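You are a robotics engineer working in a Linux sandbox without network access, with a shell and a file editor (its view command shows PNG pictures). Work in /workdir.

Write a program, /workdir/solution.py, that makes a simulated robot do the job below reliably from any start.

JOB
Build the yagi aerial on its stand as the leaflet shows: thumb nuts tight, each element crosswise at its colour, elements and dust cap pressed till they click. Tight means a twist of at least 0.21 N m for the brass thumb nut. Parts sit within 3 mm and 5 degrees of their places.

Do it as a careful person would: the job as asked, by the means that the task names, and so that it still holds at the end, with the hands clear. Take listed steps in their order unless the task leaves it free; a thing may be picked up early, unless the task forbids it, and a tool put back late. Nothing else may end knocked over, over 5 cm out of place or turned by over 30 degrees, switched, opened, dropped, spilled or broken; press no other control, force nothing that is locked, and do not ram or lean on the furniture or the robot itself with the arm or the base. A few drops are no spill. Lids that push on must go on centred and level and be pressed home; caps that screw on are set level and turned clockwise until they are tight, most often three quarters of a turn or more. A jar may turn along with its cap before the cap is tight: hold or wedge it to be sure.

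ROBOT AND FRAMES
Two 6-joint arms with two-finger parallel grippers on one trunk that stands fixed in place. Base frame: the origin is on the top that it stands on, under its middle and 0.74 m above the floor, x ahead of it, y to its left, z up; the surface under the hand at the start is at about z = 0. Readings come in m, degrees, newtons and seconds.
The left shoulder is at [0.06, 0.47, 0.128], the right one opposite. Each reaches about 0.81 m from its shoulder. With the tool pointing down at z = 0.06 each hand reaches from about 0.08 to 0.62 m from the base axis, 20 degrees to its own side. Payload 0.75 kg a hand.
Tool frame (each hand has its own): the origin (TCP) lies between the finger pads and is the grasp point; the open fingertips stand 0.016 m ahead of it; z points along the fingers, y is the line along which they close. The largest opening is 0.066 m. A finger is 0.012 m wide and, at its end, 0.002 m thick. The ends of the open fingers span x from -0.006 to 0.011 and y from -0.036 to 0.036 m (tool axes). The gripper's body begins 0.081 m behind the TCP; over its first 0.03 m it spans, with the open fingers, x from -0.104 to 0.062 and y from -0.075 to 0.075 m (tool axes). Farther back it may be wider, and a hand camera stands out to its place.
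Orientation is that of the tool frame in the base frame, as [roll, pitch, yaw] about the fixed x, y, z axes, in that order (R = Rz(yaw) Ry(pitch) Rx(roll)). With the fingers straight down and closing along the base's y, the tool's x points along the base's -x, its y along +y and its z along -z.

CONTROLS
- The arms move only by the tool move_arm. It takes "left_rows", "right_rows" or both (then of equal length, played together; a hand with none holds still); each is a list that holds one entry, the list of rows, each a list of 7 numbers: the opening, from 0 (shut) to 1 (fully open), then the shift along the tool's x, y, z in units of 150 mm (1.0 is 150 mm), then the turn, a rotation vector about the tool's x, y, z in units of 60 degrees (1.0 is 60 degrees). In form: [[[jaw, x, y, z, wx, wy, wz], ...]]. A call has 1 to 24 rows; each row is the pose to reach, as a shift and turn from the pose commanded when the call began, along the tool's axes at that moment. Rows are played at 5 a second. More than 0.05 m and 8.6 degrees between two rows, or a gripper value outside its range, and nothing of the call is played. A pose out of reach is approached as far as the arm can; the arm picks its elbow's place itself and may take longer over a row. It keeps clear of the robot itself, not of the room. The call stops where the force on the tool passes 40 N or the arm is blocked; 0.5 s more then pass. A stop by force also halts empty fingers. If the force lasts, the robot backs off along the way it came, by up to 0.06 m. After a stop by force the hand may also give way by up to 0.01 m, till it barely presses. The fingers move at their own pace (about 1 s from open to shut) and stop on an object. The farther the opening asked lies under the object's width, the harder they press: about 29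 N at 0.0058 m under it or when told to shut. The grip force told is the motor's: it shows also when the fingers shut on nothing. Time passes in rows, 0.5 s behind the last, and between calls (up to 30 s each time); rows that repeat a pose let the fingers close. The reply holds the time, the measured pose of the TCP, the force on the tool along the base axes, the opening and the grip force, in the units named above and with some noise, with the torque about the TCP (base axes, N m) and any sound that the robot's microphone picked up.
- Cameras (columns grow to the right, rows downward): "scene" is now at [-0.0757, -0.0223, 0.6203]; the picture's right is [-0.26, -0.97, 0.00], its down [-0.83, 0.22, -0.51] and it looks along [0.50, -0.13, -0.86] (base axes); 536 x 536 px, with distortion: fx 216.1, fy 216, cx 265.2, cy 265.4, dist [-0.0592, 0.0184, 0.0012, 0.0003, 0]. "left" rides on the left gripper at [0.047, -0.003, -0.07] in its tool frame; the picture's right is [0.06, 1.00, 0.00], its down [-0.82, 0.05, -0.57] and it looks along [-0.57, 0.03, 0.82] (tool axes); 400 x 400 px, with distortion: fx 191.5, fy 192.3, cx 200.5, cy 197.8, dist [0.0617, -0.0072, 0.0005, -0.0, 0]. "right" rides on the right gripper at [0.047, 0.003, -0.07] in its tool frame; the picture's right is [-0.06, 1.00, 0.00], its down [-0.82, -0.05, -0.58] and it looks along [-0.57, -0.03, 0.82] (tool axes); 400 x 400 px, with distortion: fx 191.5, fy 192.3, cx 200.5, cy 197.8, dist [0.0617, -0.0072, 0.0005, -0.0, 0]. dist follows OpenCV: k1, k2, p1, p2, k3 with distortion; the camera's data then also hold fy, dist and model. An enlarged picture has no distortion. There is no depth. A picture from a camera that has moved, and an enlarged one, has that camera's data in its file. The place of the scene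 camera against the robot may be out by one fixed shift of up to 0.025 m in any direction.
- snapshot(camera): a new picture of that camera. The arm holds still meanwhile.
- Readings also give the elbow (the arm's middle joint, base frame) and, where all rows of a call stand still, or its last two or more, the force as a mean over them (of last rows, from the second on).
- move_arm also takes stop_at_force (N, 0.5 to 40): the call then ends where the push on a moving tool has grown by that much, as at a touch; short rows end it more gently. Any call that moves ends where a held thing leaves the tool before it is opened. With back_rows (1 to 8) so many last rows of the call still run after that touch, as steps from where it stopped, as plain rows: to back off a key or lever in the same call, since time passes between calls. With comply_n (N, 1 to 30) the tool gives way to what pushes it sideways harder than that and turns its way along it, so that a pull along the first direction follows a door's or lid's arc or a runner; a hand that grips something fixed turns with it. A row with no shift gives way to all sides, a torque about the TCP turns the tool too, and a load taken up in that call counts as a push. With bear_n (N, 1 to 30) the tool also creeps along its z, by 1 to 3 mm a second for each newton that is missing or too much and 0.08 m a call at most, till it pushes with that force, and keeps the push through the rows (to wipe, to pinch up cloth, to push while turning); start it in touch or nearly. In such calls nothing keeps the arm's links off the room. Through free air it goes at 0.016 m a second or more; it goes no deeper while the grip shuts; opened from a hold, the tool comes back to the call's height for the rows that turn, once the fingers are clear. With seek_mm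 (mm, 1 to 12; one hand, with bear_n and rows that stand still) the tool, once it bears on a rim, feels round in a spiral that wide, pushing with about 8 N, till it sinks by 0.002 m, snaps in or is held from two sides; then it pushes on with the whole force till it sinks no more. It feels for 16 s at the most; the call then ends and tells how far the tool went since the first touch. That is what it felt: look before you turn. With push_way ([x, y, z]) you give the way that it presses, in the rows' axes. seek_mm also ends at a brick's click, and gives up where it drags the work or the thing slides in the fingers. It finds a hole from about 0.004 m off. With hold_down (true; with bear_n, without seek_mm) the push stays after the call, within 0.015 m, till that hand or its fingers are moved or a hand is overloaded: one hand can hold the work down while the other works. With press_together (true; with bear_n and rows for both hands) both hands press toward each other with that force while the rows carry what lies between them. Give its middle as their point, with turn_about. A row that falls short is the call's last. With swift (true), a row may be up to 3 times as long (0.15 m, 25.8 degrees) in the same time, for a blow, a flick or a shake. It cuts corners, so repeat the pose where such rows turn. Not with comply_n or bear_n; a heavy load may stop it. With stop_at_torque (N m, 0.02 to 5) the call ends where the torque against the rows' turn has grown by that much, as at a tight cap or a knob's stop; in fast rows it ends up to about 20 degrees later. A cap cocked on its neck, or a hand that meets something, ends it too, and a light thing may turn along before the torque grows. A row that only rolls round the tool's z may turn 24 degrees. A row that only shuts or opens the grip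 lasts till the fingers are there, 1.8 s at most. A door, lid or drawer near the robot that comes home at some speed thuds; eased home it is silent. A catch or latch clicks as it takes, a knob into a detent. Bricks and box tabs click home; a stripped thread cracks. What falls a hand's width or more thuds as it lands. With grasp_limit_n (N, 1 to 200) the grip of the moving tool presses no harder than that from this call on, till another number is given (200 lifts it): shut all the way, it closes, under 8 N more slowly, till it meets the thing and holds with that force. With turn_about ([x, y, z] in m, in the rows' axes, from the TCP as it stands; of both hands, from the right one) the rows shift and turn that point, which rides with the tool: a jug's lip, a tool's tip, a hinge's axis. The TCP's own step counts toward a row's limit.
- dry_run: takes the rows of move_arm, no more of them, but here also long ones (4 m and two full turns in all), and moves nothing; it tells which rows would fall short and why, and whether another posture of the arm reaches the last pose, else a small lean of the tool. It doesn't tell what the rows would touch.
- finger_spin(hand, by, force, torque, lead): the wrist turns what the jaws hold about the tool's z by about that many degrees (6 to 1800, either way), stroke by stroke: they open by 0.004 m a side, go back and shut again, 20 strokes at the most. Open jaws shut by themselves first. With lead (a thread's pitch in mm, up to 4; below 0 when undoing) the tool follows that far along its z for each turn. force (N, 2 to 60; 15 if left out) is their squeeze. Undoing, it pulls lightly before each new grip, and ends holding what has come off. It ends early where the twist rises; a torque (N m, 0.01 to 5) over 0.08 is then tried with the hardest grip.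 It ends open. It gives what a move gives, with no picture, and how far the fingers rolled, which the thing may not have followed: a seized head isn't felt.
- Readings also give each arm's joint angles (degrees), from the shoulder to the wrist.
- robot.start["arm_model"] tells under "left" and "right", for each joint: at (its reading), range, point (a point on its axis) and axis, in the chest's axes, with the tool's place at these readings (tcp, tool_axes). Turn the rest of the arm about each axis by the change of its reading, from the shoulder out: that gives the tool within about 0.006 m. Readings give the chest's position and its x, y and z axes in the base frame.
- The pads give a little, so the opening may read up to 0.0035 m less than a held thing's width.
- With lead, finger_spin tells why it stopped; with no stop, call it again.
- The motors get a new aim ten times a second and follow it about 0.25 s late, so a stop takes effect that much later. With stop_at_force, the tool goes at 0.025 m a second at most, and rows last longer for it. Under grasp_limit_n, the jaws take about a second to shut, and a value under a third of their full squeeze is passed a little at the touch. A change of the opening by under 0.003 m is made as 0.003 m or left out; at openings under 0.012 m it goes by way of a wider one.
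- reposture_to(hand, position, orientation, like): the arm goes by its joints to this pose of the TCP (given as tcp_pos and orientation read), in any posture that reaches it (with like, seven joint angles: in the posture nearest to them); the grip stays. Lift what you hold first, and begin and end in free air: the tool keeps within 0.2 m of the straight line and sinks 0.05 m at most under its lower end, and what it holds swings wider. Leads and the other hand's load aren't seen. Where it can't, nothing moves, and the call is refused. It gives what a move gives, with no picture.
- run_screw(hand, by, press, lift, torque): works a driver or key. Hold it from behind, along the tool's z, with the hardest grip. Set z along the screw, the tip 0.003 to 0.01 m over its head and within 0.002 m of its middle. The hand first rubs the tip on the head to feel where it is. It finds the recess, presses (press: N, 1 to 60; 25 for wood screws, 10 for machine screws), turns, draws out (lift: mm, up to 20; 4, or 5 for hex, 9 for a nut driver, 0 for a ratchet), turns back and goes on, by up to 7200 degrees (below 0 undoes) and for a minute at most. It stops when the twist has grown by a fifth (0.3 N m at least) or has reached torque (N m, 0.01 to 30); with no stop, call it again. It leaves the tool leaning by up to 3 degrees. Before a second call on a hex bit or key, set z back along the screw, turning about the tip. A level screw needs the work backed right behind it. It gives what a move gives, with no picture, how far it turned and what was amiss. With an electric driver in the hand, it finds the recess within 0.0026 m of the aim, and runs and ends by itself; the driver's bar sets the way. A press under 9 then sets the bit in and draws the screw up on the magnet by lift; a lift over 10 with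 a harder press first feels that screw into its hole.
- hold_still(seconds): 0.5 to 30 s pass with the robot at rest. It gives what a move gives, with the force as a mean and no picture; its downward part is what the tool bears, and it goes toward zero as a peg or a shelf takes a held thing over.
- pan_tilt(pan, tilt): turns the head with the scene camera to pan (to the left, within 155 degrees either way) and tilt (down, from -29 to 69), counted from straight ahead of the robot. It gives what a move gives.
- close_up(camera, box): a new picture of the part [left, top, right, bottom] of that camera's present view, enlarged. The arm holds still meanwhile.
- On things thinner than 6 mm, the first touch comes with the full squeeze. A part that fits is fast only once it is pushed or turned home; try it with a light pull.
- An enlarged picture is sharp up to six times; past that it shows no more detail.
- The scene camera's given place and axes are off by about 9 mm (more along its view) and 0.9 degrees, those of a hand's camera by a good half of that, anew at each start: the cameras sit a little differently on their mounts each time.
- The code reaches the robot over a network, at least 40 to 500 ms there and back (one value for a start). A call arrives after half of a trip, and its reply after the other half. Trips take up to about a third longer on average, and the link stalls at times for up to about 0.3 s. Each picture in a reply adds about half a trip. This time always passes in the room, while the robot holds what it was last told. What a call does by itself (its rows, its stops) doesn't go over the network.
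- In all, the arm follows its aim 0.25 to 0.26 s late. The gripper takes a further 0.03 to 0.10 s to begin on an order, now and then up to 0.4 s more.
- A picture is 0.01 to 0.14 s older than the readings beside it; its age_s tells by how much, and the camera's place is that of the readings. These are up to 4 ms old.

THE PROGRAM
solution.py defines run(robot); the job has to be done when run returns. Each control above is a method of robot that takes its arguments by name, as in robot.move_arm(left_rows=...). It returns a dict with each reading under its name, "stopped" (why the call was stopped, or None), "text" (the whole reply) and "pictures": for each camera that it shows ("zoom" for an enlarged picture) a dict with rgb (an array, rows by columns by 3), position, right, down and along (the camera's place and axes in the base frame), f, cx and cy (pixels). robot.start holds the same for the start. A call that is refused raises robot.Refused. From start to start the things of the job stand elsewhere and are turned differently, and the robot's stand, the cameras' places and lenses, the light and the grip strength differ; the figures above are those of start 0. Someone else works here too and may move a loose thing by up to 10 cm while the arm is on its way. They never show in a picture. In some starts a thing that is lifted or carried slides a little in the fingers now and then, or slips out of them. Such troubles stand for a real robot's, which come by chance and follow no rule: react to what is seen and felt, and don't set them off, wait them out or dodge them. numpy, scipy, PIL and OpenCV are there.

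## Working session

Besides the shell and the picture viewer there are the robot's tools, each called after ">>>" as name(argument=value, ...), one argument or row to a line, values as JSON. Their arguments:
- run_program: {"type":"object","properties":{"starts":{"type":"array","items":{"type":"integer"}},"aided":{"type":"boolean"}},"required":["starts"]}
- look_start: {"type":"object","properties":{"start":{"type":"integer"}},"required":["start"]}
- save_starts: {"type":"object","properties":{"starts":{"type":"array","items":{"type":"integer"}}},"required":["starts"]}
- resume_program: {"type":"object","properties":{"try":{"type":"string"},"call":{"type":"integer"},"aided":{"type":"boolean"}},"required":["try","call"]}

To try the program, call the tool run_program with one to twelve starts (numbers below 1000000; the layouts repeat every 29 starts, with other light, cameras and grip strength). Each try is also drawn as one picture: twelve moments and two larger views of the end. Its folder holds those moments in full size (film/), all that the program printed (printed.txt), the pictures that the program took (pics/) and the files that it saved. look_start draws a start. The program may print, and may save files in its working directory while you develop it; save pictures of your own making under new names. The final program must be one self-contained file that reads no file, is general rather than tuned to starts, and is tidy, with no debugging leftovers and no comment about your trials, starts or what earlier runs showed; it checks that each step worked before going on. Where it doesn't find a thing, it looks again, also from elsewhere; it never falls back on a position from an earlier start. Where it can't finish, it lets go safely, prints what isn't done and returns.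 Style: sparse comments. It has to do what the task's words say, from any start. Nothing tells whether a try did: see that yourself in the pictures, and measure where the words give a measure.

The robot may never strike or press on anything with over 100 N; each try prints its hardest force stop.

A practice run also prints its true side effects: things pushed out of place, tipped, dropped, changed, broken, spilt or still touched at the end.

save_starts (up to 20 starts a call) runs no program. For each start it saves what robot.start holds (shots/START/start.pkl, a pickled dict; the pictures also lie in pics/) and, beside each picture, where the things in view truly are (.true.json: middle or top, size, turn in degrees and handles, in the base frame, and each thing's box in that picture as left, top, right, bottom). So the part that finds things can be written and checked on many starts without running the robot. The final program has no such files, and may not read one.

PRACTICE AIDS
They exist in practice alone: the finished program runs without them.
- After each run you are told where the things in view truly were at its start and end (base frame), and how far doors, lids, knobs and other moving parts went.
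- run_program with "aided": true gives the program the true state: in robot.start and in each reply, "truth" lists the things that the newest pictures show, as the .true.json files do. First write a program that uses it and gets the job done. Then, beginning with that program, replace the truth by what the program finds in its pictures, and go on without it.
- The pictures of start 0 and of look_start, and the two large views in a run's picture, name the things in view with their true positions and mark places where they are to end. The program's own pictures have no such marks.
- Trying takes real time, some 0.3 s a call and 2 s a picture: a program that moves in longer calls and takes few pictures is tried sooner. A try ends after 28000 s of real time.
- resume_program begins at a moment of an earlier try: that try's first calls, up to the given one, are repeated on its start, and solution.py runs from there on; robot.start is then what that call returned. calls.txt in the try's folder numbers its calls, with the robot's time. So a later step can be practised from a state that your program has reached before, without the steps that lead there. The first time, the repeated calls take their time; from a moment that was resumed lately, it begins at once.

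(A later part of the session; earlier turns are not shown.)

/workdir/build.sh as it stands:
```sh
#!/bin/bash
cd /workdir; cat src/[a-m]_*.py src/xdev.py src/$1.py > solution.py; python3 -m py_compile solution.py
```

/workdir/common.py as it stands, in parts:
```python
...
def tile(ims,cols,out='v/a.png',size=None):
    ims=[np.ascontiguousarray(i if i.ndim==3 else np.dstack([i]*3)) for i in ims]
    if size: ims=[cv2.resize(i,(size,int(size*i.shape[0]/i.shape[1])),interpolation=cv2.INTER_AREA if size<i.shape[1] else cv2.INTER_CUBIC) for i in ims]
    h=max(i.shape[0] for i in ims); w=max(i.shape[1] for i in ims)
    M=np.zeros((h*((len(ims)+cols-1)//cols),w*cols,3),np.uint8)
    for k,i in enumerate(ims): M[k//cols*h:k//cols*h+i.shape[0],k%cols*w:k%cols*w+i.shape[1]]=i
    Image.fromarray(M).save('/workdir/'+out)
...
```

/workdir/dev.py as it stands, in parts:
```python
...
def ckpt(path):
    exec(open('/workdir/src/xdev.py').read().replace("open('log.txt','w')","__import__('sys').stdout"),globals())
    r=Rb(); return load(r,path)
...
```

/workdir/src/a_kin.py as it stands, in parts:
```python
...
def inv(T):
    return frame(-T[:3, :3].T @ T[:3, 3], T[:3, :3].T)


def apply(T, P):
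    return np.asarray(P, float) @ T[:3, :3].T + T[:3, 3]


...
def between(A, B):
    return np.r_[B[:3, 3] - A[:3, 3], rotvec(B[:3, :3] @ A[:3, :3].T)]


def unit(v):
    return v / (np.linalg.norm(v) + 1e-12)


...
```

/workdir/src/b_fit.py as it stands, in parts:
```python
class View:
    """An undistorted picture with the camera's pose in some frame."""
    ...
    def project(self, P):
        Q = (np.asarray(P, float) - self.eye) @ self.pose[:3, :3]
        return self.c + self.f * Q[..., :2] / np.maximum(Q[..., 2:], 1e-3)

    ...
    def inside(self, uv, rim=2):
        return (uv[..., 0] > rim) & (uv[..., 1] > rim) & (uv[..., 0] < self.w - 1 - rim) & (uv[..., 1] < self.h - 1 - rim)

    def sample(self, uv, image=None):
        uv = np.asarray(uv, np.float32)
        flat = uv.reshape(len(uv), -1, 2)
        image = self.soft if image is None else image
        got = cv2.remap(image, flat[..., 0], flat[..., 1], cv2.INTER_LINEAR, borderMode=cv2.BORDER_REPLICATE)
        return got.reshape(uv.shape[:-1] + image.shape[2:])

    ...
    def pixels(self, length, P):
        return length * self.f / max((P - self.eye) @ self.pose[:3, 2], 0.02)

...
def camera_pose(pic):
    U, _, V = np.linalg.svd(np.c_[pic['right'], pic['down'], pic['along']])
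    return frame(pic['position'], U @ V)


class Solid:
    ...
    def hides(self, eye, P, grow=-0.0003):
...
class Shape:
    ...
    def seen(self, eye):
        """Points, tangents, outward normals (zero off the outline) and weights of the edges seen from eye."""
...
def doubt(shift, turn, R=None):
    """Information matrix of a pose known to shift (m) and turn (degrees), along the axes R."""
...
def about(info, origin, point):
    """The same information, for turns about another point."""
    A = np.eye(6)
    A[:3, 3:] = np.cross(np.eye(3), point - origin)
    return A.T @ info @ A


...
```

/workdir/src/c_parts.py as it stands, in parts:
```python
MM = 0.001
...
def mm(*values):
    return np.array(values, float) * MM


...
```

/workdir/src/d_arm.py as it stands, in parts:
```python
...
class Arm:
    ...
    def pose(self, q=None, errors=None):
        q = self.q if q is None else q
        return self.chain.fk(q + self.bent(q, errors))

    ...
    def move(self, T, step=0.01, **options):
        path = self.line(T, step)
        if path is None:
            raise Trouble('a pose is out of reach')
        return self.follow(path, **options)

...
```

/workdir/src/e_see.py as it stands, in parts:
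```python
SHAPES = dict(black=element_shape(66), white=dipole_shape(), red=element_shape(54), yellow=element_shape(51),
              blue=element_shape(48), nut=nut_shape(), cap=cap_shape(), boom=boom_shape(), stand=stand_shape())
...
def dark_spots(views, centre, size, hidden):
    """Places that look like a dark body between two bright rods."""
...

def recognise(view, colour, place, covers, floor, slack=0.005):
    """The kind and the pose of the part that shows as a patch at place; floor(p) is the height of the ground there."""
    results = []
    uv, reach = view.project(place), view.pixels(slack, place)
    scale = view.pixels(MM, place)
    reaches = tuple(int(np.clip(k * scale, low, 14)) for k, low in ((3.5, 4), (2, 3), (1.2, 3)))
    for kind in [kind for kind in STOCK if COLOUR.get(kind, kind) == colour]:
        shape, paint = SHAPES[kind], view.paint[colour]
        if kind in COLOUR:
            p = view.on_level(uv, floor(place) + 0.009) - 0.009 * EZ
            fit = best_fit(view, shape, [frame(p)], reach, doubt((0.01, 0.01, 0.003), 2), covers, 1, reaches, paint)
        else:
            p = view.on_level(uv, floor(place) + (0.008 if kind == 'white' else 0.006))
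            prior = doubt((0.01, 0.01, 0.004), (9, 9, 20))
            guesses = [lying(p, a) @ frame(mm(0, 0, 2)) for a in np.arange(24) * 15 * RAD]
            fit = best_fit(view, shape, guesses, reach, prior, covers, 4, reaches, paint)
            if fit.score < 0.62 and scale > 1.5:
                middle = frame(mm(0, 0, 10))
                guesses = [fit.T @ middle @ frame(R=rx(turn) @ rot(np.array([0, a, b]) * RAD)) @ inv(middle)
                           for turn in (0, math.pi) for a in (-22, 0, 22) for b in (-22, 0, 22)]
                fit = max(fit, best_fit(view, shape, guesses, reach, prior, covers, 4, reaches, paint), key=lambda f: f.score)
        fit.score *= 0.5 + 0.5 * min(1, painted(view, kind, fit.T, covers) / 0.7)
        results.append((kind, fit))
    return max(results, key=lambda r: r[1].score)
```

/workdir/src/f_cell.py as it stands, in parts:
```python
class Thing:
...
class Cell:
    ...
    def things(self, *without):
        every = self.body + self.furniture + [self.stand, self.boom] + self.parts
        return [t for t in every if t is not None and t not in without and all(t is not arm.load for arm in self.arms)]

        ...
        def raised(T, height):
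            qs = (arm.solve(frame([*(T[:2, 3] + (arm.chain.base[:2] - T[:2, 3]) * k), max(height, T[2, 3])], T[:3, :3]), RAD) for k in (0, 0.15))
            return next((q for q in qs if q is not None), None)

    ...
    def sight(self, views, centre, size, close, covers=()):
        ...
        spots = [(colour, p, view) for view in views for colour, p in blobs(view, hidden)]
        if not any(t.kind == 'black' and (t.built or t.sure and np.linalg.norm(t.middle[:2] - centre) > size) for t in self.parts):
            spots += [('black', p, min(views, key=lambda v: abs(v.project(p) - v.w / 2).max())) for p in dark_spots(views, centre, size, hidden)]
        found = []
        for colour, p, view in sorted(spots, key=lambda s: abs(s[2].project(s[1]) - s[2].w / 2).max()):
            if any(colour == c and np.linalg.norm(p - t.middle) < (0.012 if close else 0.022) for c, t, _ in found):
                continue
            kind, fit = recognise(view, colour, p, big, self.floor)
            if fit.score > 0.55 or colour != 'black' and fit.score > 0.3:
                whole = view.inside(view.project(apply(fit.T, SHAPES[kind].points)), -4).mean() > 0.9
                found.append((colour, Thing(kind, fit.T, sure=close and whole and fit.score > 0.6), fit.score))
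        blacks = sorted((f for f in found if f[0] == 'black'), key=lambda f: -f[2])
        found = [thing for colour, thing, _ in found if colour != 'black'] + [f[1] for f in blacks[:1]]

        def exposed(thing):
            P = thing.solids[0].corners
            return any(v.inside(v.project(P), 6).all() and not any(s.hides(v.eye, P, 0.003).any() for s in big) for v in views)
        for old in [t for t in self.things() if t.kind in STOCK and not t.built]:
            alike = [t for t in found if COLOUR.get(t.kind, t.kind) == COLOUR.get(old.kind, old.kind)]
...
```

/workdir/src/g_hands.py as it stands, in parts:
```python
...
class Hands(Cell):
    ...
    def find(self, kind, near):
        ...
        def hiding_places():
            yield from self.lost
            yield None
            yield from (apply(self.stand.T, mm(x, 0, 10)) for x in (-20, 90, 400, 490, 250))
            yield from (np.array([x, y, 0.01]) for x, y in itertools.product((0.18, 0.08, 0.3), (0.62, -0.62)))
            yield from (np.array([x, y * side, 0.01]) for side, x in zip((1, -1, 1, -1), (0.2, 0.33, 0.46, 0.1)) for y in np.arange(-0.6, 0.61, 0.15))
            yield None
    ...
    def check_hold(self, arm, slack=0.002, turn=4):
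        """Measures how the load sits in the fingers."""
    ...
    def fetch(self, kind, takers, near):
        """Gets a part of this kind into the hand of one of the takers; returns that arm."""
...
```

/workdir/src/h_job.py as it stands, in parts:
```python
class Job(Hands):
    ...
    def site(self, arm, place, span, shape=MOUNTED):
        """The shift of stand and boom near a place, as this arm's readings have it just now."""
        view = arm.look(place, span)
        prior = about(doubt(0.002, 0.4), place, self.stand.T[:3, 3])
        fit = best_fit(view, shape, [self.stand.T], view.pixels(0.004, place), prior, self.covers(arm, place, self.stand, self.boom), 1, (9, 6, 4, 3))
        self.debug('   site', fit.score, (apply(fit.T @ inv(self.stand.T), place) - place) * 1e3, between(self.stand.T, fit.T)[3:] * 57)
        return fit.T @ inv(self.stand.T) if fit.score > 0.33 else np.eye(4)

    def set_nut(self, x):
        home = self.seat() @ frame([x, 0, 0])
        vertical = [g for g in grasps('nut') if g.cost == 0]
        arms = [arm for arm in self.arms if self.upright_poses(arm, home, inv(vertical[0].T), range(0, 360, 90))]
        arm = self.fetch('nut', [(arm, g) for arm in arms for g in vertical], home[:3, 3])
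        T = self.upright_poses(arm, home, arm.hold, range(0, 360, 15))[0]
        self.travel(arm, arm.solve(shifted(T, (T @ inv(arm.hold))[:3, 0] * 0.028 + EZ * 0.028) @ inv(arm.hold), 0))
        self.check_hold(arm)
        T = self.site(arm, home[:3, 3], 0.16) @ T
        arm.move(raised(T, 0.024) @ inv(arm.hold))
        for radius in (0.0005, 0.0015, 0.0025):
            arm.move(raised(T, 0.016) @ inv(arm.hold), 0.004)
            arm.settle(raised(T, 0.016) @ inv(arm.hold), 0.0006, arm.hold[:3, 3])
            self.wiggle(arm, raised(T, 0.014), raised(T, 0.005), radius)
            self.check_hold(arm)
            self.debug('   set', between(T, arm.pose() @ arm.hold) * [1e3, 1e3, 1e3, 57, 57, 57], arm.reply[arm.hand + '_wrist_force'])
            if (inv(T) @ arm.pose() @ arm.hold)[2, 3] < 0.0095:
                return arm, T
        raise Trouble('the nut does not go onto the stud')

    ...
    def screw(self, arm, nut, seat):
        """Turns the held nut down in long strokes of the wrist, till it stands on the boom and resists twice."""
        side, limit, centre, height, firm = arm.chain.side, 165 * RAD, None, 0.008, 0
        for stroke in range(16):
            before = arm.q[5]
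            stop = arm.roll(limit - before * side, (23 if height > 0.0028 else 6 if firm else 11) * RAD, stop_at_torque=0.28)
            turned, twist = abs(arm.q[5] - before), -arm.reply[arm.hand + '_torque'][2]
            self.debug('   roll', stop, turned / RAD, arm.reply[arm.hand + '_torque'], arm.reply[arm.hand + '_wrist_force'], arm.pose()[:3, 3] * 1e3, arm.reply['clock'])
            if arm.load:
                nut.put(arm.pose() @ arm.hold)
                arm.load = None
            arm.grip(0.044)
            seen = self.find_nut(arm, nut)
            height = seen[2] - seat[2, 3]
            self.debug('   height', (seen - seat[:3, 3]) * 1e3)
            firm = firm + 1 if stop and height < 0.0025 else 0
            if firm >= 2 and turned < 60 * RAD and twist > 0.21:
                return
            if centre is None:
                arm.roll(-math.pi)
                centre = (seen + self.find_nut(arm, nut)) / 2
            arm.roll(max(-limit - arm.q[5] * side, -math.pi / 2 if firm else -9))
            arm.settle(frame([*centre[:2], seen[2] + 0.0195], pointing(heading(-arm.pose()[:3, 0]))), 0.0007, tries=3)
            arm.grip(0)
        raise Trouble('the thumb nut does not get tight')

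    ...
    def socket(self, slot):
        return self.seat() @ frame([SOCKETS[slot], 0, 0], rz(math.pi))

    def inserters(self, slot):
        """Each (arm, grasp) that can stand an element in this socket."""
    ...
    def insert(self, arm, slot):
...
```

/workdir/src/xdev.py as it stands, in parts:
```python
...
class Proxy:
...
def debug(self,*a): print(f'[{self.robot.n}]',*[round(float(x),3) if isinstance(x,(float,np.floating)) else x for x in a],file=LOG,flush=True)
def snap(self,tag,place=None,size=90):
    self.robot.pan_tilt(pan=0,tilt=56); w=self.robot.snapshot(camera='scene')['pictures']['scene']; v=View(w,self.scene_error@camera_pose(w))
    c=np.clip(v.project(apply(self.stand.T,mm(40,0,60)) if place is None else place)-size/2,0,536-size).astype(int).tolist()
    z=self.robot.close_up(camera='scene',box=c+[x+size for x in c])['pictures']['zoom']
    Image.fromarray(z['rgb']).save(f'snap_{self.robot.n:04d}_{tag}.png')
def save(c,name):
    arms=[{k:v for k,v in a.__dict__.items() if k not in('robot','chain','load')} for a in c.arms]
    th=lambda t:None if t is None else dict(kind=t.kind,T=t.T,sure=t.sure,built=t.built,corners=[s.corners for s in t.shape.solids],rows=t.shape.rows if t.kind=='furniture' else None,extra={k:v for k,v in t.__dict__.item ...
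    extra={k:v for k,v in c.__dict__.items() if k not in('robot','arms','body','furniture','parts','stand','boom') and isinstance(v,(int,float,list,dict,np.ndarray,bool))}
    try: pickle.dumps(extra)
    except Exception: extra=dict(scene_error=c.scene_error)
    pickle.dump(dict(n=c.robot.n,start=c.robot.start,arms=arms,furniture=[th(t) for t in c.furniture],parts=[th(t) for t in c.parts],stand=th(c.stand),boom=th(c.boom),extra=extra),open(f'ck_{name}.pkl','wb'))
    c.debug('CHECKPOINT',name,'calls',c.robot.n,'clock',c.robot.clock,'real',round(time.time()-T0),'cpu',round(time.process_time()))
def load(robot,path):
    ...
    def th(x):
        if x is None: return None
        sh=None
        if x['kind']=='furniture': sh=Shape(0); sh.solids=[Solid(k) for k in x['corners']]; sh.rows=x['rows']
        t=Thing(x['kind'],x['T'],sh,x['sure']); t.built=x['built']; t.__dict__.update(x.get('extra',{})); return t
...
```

```bash
cd /workdir && grep -v " cal \|^right_\|^left_\|^chest" $(ls -d runs/* | tail -1)/log.txt | sed 's/stopped in row.*measured one/STOP/' | cut -c1-200 
```

```text
[121] fetch nut [507.88 360.17   8.34] cost 0.043
[123] pick nut left score 0.804 shift [-1.15 -0.16 -0.13 -0.23 -0.38 -0.  ] low -2.089
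[125] pick nut left score 0.795 shift [-0.28  0.11  0.3   0.17 -0.09  0.05] low -1.771
[130]    at [-0.3   0.16 -0.01  0.02 -0.02 -0.12] None
[131]    width 28.6 30.0
[133]    hold nut 0.762 [ 0.92  0.73 -0.88  0.76  0.59  0.01]
[135]    hold nut 0.742 [ 0.03 -0.17 -0.12  0.81 -0.69 -0.02]
[136]    site 0.485 [-0.22  0.43 -0.58] [ 0.13 -0.23  0.11]
[142]    hold nut 0.783 [ 0.23 -0.04  0.26  0.58  0.62  0.03]
[142]    set [-0.29 -0.12  7.95 -0.16 -0.94 -0.11] [-2.5, -1.8, 16.8]
[143]    roll None 328.666 [0.02, -0.09, 0.07] [-2.4, -2.3, 7.4] [297.23 329.35  82.61] 206.7
[145]    height [-0.77 -0.23  6.29]
[152]    roll None 331.072 [0.06, -0.08, 0.06] [-0.2, -3.1, 0.5] [298.25 328.76  83.17] 221.0
[154]    height [-1.11 -0.29  5.1 ]
[158]    roll None 328.944 [-0.01, -0.02, 0.02] [-1.2, -1.0, -10.9] [298.26 328.57  84.37] 232.8
[160]    height [-1.2  -0.24  3.84]
[165]    roll None 327.461 [-0.12, -0.05, 0.09] [-1.7, -0.2, 1.7] [298.24 328.91  81.4 ] 245.7
[167]    height [-0.95 -0.48  2.83]
[171]    roll None 329.245 [0.07, 0.12, 0.02] [-0.5, 0.9, -7.5] [299.23 328.45  81.74] 257.5
[173]    height [-1.03 -0.37  1.31]
[178]    roll None 327.953 [-0.15, 0.16, 0.06] [2.0, 0.5, 3.8] [298.14 328.79  78.69] 273.2
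[180]    height [-0.97 -0.22  0.56]
[185]    roll STOP 206.564 [-0.04, -0.14, -0.27] [-2.4, 1.2, 3.0] [298.08 330.97  79.89] 287.0
[187]    height [ 0.46 -1.74  0.31]
[193]    roll STOP 23.543 [0.01, -0.31, -0.24] [-1.4, 1.5, -1.4] [299.37 328.6   79.93] 297.6
[195]    height [ 1.01 -1.1   0.11]
[198] fetch nut [600.99 273.6    7.83] cost 0.455
[200] pick nut left score 0.806 shift [-3.05  2.39  0.01 -0.43 -0.54  0.  ] low -2.445
[202] pick nut left score 0.793 shift [-0.33 -0.04  0.18 -0.04  0.05  0.06] low -2.269
[209]    at [-0.65 -0.17 -0.76  0.06  0.12  0.05] None
[210]    width 28.6 30.0
[212]    hold nut 0.794 [ 0.76  0.64 -1.01  0.23  0.14 -0.01]
[214]    hold nut 0.82 [ 0.17  0.07 -0.08 -0.32  0.31  0.  ]
[215]    site 0.624 [ 1.12 -0.04  2.12] [0.23 0.37 0.03]
[224]    hold nut 0.832 [-0.89  0.03 -0.35 -0.27 -4.81  0.01]
[224]    set [ 0.86 -0.99  9.06  3.97  1.84 -0.38] [1.5, -2.5, 14.9]
[225]    roll None 325.801 [0.29, 0.07, 0.03] [-2.3, -0.8, 4.2] [297.54 273.78  85.04] 350.0
[227]    height [-3.45  0.91  3.2 ]
[234]    roll None 328.608 [-0.15, -0.09, 0.04] [0.4, -1.4, 0.6] [297.36 273.96  83.29] 364.5
[236]    height [-2.01  0.44  3.3 ]
[242]    roll None 328.67 [0.06, 0.19, 0.1] [4.2, -2.3, -0.1] [297.48 274.06  83.48] 378.8
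[244]    height [-2.06  0.46  2.11]
[251]    roll None 327.907 [-0.01, -0.02, -0.02] [-0.1, -2.3, 2.5] [296.67 273.96  82.13] 396.8
[253]    height [-1.79  0.16  1.04]
[258]    roll None 328.922 [-0.31, -0.09, 0.1] [1.7, -2.3, -2.5] [296.86 274.34  82.11] 412.6
[260]    height [-1.94  0.21 -0.32]
[267]    roll None 327.979 [0.2, 0.09, -0.01] [0.3, -2.6, -0.1] [298.72 273.43  80.68] 430.7
[269]    height [-1.73  0.25 -1.32]
[273]    roll None 329.423 [0.11, -0.12, 0.09] [0.7, -1.1, 0.3] [297.05 274.24  78.69] 445.1
[275]    height [-1.99 -0.03 -2.44]
[280]    roll STOP 66.026 [-0.07, -0.09, -0.27] [2.2, 0.3, -0.6] [299.62 276.31  80.03] 456.5
[282]    height [-0.55  0.65 -2.83]
[288]    roll STOP 4.116 [0.0, -0.21, -0.28] [-0.3, 0.2, 0.3] [297.81 273.95  79.18] 466.2
[290]    height [-1.68  0.69 -2.62]
[291] CHECKPOINT nuts calls 291 clock 469.5 real 295 cpu 4
[309] fetch black [321.08 211.64  16.56] cost 1.385
[311] pick black left score 0.127 shift [-0.64  4.68 -1.13 -0.43 -0.86 -3.72] low 8.914
```

```bash
cd /workdir && python3 - <<'E'
from dev import *
c=ckpt('runs/025_start1/ck_nuts.pkl'); print([(t.kind,(t.middle*1e3).round().tolist(),t.sure) for t in c.parts])
F=sorted(glob.glob('runs/025_start1/pics/*_zoom.png'),key=lambda f:int(f.split('/')[-1].split('_')[0]))[-12:]
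ims=[np.array(Image.open(f).convert('RGB')) for f in F]
for im,f in zip(ims,F): cv2.putText(im,f.split('/')[-1][:4],(5,25),0,.8,(255,0,255),2)
tile(ims,4,size=400)
E
```

```text
[('yellow', [475.0, 427.0, 5.0], np.True_), ('red', [328.0, -167.0, 8.0], False), ('blue', [395.0, -200.0, 6.0], False), ('blue', [396.0, -297.0, 4.0], False), ('cap', [461.0, 586.0, 8.0], False), ('red', [239.0, 680.0, 3.0], False), ('blue', [196.0, -436.0, 5.0], False), ('nut', [299.0, 329.0, 70.0], np.True_), ('red', [218.0, 409.0, 5.0], False), ('yellow', [204.0, -178.0, 5.0], False), ('blue', [379.0, 604.0, 5.0], False), ('yellow', [373.0, -383.0, 8.0], False), ('white', [167.0, 322.0, 4.0], False), ('yellow', [171.0, 146.0, 6.0], False), ('nut', [298.0, 274.0, 70.0], np.True_)]
```

View /workdir/v/a.png

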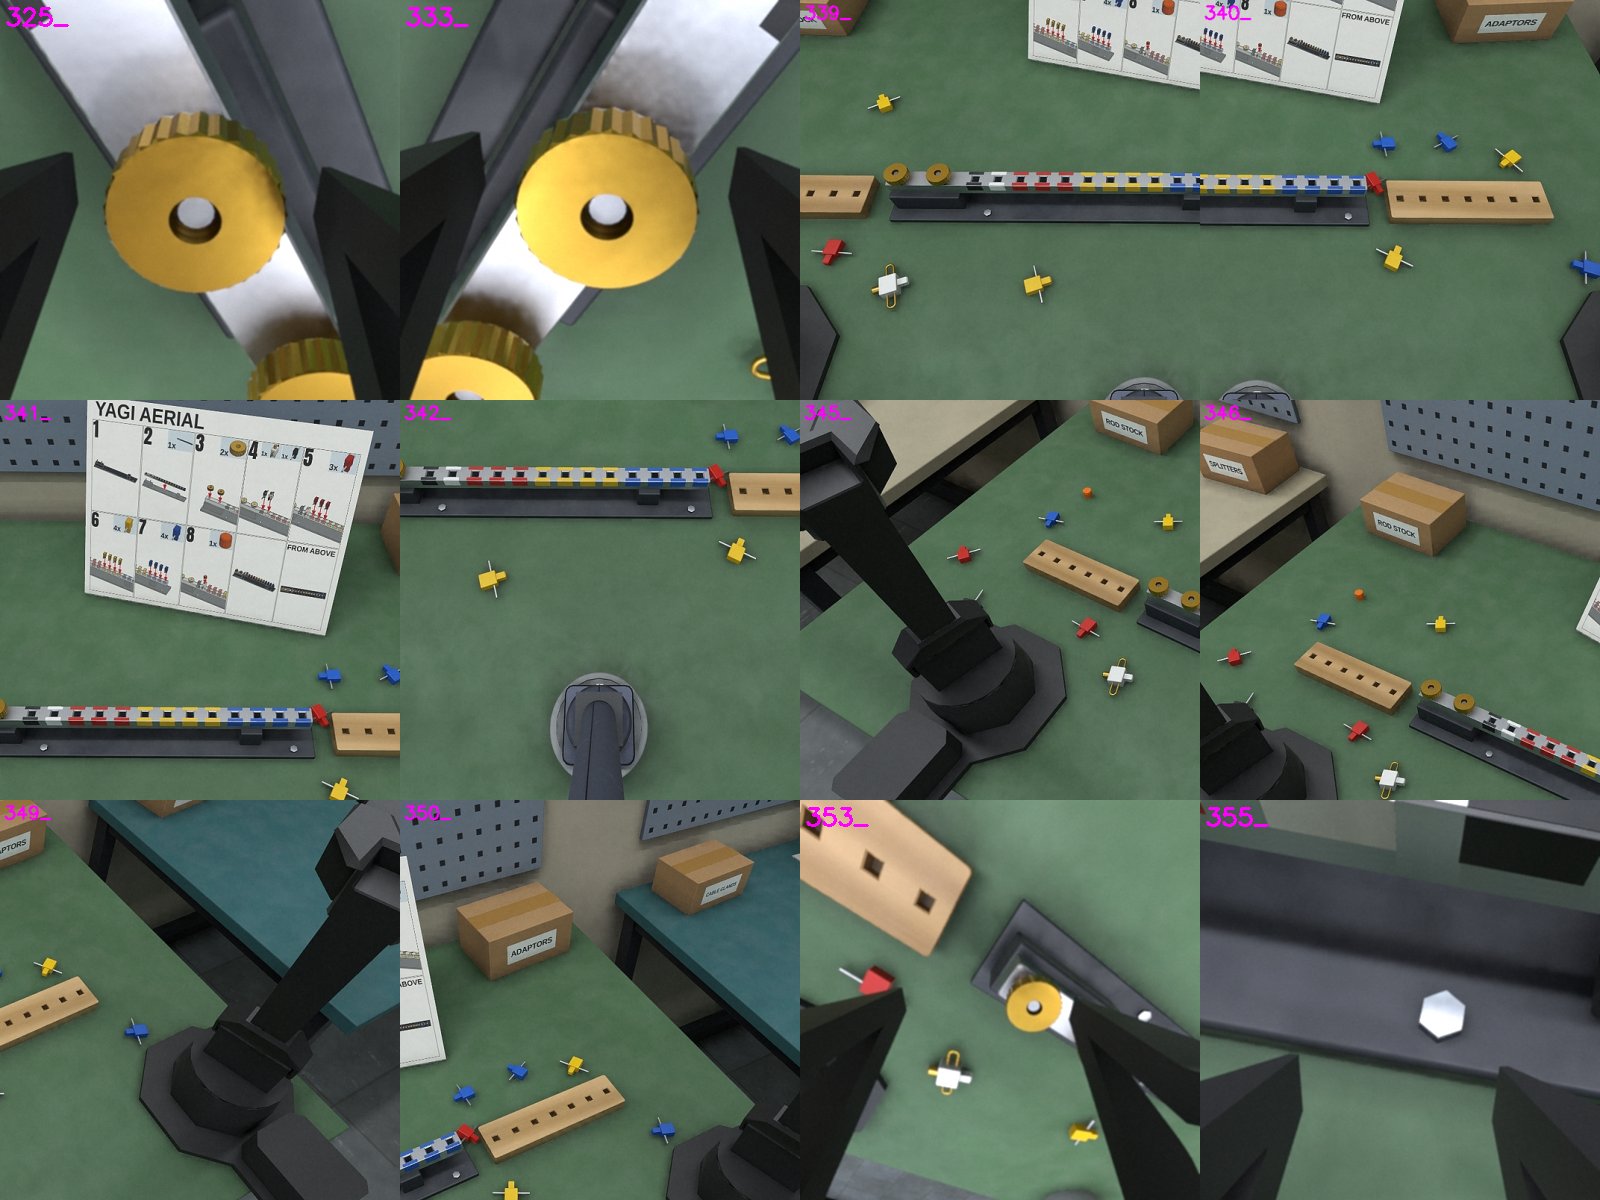

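```bash
cd /workdir && python3 - <<'E'
s=open('src/e_see.py').read()
s=s.replace('''def recognise(''','''def rods_show(view, T, covers):
    """How much of the black element's rod stands out brightly, on its better side."""
    shares = []
    for side in (-1, 1):
        P = apply(T, [mm(0, side * y, 4.8) for y in np.arange(13, 31, 1.5)])
        uv = view.project(P)
        normal = unit(uv[-1] - uv[0])[::-1] * [1, -1] * max(view.pixels(0.003, P[0]), 2.5)
        middle = np.max([view.sample(uv + k * normal).min(1) for k in (-0.3, 0, 0.3)], 0)
        beside = np.maximum(*(view.sample(uv + k * normal).min(1) for k in (-1.2, 1.2)))
        hidden = np.any([solid.hides(view.eye, P) for solid in covers] + [~view.inside(uv)], 0)
        shares.append(np.mean((middle > beside * 1.15 + 6) & ~hidden))
    return max(shares)


def recognise(''')
s=s.replace('''        results.append((kind, fit))''','''        if kind == 'black':
            fit.score *= min(1, 0.4 + rods_show(view, fit.T, covers))
        fit.shown = fit.count / max(1, len(shape.seen(apply(inv(fit.T), view.eye))[0]))
        results.append((kind, fit))''')
open('src/e_see.py','w').write(s)
s=open('src/f_cell.py').read()
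s=s.replace('''            if fit.score > 0.55 or colour != 'black' and fit.score > 0.3:
                whole = view.inside(view.project(apply(fit.T, SHAPES[kind].points)), -4).mean() > 0.9
                found.append((colour, Thing(kind, fit.T, sure=close and whole and fit.score > 0.6), fit.score))''','''            if fit.score > 0.52 and fit.shown > 0.4 or colour != 'black' and fit.score > 0.3:
                sure = close and fit.shown > 0.65 and fit.score > 0.6 and view.pixels(MM, p) > 1.2
                found.append((colour, Thing(kind, fit.T, sure=bool(sure)), fit.score))''')
open('src/f_cell.py','w').write(s)
s=open('src/h_job.py').read()
s=s.replace("prior = about(doubt(0.002, 0.4), place, self.stand.T[:3, 3])","prior = about(doubt((0.002, 0.002, 0.0008), 0.3), place, self.stand.T[:3, 3])")
s=s.replace("if stop and height < 0.0025","if stop and height < 0.0035").replace("[2, 3] < 0.0095:","[2, 3] < 0.01:")
open('src/h_job.py','w').write(s)
s=open('src/g_hands.py').read()
s=s.replace('''            yield from (apply(self.stand.T, mm(x, 0, 10)) for x in (-20, 90, 400, 490, 250))
            yield from (np.array([x, y, 0.01]) for x, y in itertools.product((0.18, 0.08, 0.3), (0.62, -0.62)))
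''','''            yield from (np.array([0.15, y, 0.01]) for y in (0.62, -0.62))
            yield from (apply(self.stand.T, mm(x, 0, 10)) for x in (-20, 90, 400, 490, 250))
            yield from (np.array([x, y, 0.01]) for x, y in itertools.product((0.06, 0.3), (0.64, -0.64)))
''')
open('src/g_hands.py','w').write(s)
E
cat > t.py <<'E'
from dev import *
for s in (0,8,13,16,22,28):
    o=pickle.load(open(f'runs/012_start{s}/out.pkl','rb')); th=pickle.load(open(f'runs/012_start{s}/things.pkl','rb'))
    t=[t['centre'] for t in th.values() if t['name'].startswith('black')]
    V=[View(x['z'],camera_pose(x['z'])) for x in o if x['name']=='scene']
    out=[]
    for p in dark_spots(V,(.3,0),1.5,[]):
        v=min(V,key=lambda v:abs(v.project(p)-268).max()); k,f=recognise(v,'black',p,[],lambda p:0); out.append(((f.T[:2,3]*1e3).round().tolist(),round(f.score,2),round(rods_show(v,f.T,[]),2)))
    for x in o:
        if x['name']=='black':
            v=View(x['z'],camera_pose(x['z']))
            for p in dark_spots([v],t[0][:2],.2,[]):
                k,f=recognise(v,'black',p,[],lambda p:0); out.append(('hand',(f.T[:2,3]*1e3).round().tolist(),round(f.score,2),round(rods_show(v,f.T,[]),2)))
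    print(s,t,[tuple(float(x) if isinstance(x,np.floating) else x for x in o) for o in out])
E
python3 t.py
cat > src/x6.py <<'E'
def run(robot):
    c=load(Proxy(robot),'/workdir/runs/025_start1/ck_nuts.pkl')
    arm=c.fetch('black',c.inserters(0),c.socket(0)[:3,3]); save(c,'held')
    home=c.insert(arm,0); c.snap('in',home[:3,3])
    for h in (0.002,-0.002,-0.007,-0.012,-0.018):
        stop=arm.move(raised(home,h)@inv(arm.hold),0.002)
        c.check_hold(arm)
        c.debug('push',h,stop,between(home,arm.pose()@arm.hold)*[1e3,1e3,1e3,57,57,57],arm.reply[arm.hand+'_wrist_force'])
    c.debug(arm.reply['text'],list(arm.reply))
E
./build.sh x6
```

```text
0 [[0.484, 0.067, 0.006]] [([503.0, 53.0], 0.81, 1.0), ([300.0, -362.0], 0.15, 0.0), ([343.0, 30.0], 0.21, 0.17), ([336.0, -372.0], 0.17, 0.0)]
8 [[0.488, 0.451, 0.006]] [([509.0, 480.0], 0.77, 1.0), ([287.0, 145.0], 0.13, 0.0), ([268.0, -189.0], 0.14, 0.0), ([314.0, -212.0], 0.09, 0.0)]
13 [[0.568, 0.569, 0.006]] [([558.0, 554.0], 0.74, 0.67), ([309.0, 338.0], 0.13, 0.0), ([291.0, -129.0], 0.08, 0.0), ([294.0, 217.0], 0.11, 0.0)]
16 [[0.302, 0.37, 0.007]] [([329.0, 339.0], 0.11, 0.0), ([133.0, 644.0], 0.13, 0.0), ([59.0, 669.0], 0.12, 0.0), ([305.0, 229.0], 0.19, 0.33), ('hand', [307.0, 377.0], 0.64, 1.0), ('hand', [271.0, 352.0], 0.31, 1.0), ('hand', [312.0, 353.0], 0.14, 0.0), ('hand', [268.0, 312.0], 0.12, 0.0)]
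22 [[0.332, 0.684, 0.006]] [([311.0, 673.0], 0.79, 0.75), ([310.0, 314.0], 0.1, 0.0), ([131.0, 609.0], 0.13, 0.0), ([292.0, 221.0], 0.11, 0.0), ('hand', [324.0, 701.0], 0.78, 1.0)]
28 [[0.123, 0.338, 0.006]] [([125.0, 363.0], 0.79, 1.0), ([336.0, 245.0], 0.14, 0.0), ([311.0, 145.0], 0.14, 0.0), ([74.0, 678.0], 0.14, 0.0), ('hand', [133.0, 353.0], 0.8, 1.0), ('hand', [94.0, 404.0], 0.14, 0.0), ('hand', [56.0, 404.0], 0.08, 0.0)]
```

>>> resume_program(
  try="025_start1",
  call=291,
  aided=true,
)

```text
start 1: the program crashed; ended at 554 s after 69 calls; force stops 0; side effects: yagi reflector is still touched; picture: runs/026_start1/film.png
truly, at the start (base frame, m): aerial boom middle [0.378, 0.154, 0.01], turned -93.0 degrees; brass thumb nut middle [0.59, 0.279, 0.008], turned -62.0 degrees; brass thumb nut middle [0.498, 0.361, 0.008], turned -172.0 degrees; black reflector middle [0.158, 0.598, 0.006], turned -76.0 degrees; white dipole middle [0.162, 0.323, 0.008], turned -70.0 degrees; red director middle [0.208, 0.415, 0.006], turned 176.0 degrees; red director middle [0.234, 0.693, 0.006], turned 52.0 degrees; red director middle [0.32, -0.168, 0.009], turned 89.0 degrees; yellow director middle [0.47, 0.429, 0.006], turned 30.0 degrees; yellow director middle [0.166, 0.137, 0.006], turned -71.0 degrees; yellow director middle [0.366, -0.38, 0.006], turned 125.0 degrees; yellow director middle [0.208, -0.182, 0.006], turned -28.0 degrees; blue director middle [0.371, 0.616, 0.006], turned -164.0 degrees; blue director middle [0.395, -0.193, 0.006], turned 93.0 degrees; blue director middle [0.195, -0.432, 0.006], turned 70.0 degrees; blue director middle [0.401, -0.291, 0.006], turned 29.0 degrees
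truly, at the end (base frame, m): aerial boom middle [0.291, 0.1, 0.05], turned -90.0 degrees; brass thumb nut middle [0.29, 0.273, 0.068], turned 114.0 degrees; brass thumb nut middle [0.29, 0.328, 0.068], turned -147.0 degrees; black reflector middle [0.292, 0.223, 0.091], turned -92.0 degrees; white dipole middle [0.162, 0.323, 0.008], turned -70.0 degrees; red director middle [0.208, 0.415, 0.006], turned 176.0 degrees; red director middle [0.234, 0.693, 0.006], turned 52.0 degrees; red director middle [0.32, -0.168, 0.009], turned 89.0 degrees; yellow director middle [0.166, 0.137, 0.006], turned -71.0 degrees; yellow director middle [0.366, -0.38, 0.006], turned 125.0 degrees; yellow director middle [0.208, -0.182, 0.006], turned -28.0 degrees; blue director middle [0.371, 0.616, 0.006], turned -164.0 degrees; blue director middle [0.395, -0.193, 0.006], turned 93.0 degrees; blue director middle [0.195, -0.432, 0.006], turned 70.0 degrees; blue director middle [0.401, -0.291, 0.006], turned 29.0 degrees; orange dust cap middle [0.461, 0.603, 0.007], turned 154.0 degrees
Traceback (most recent call last):
  File "solution.py", line 1886, in run
    home=c.insert(arm,0); c.snap('in',home[:3,3])
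  File "solution.py", line 1841, in insert
    raise Trouble('the %s element does not go into its socket' % ORDER[slot])
<run_path>.Trouble: the black element does not go into its socket
```

```bash
cd /workdir && grep -v " cal \|^right_\|^left_\|^chest" $(ls -d runs/* | tail -1)/log.txt | sed 's/stopped in row.*measured one/STOP/' | cut -c1-200 
```

```text
[308] fetch black [169.94 606.7    8.58] cost 0.559
[310] pick black left score 0.8 shift [-0.83  0.12 -2.49  2.15  0.33  0.62] low 0.185
[312] pick black left score 0.791 shift [-0.1  -0.06  0.04  0.47  0.16  0.06] low 0.412
[320]    at [-2.06  1.81 -0.9   0.13 -0.24  0.4 ] None
[321]    width 16.9 18.0
[323]    hold black 0.812 [ 0.12  1.46 -0.19  0.31 -0.93  0.07]
[323] CHECKPOINT held calls 323 clock 508.1 real 281 cpu 5
[325]    hold black 0.727 [-0.44  0.25  0.34 -2.73 -0.22 -2.63]
[326]    boom 0.65 [ 0.49 -0.91  2.24] [-0.1  -0.04 -0.1 ]
[328]    hold black 0.718 [ 0.1   0.05 -0.13 -0.5   0.12 -0.34]
[329]    boom 0.64 [ 0.53 -0.82  1.62] [-0.05 -0.04 -0.13]
[335]    settle 0.204
[336]    hold black 0.72 [ 0.01  0.03 -0.06 -0.51 -0.21 -0.21]
[338]    hold black 0.677 [-0.48 -0.09  0.78  0.89 -0.5   0.18]
[338]    in [-0.27  1.21  9.17  0.65 -0.72 -0.86] [-0.7, -8.1, 13.6]
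[340]    hold black 0.725 [ 0.3   0.12 -0.65 -1.04  0.04 -0.16]
[341]    boom 0.651 [ 0.35 -0.93  1.84] [-0.06 -0.07 -0.15]
[343]    hold black 0.728 [-0.03  0.03  0.25 -0.17  0.53 -0.15]
[344]    boom 0.674 [ 0.4  -0.57  1.57] [-0.06 -0.05 -0.12]
[346]    settle 0.484
[347]    hold black 0.737 [ 0.02 -0.03 -0.19  0.15 -0.54  0.12]
[349]    hold black 0.679 [ 0.74 -0.43 -1.12  1.64  4.4  -0.71]
[349]    in [ 1.22 -2.13 11.65 -5.19 -2.28 -1.11] [7.9, -13.4, 4.9]
[351]    hold black 0.694 [-0.03 -0.03  0.54  0.44  1.82  0.19]
[352]    boom 0.63 [ 0.53 -0.57  1.29] [ 0.04 -0.04 -0.18]
[354]    hold black 0.683 [ 0.07  0.01 -0.    0.08  0.69  0.1 ]
[355]    boom 0.648 [ 0.39 -0.76  1.8 ] [-0.03 -0.06 -0.11]
[356]    settle 0.62
[357]    hold black 0.736 [ 0.12 -0.11  0.54  1.03  1.57  1.26]
[359]    hold black 0.683 [-0.46  0.1  -0.21 -0.59 -2.99 -1.09]
[359]    in [-0.95  1.36  9.58  3.05 -1.09  0.89] [7.2, -12.9, 0.6]
```

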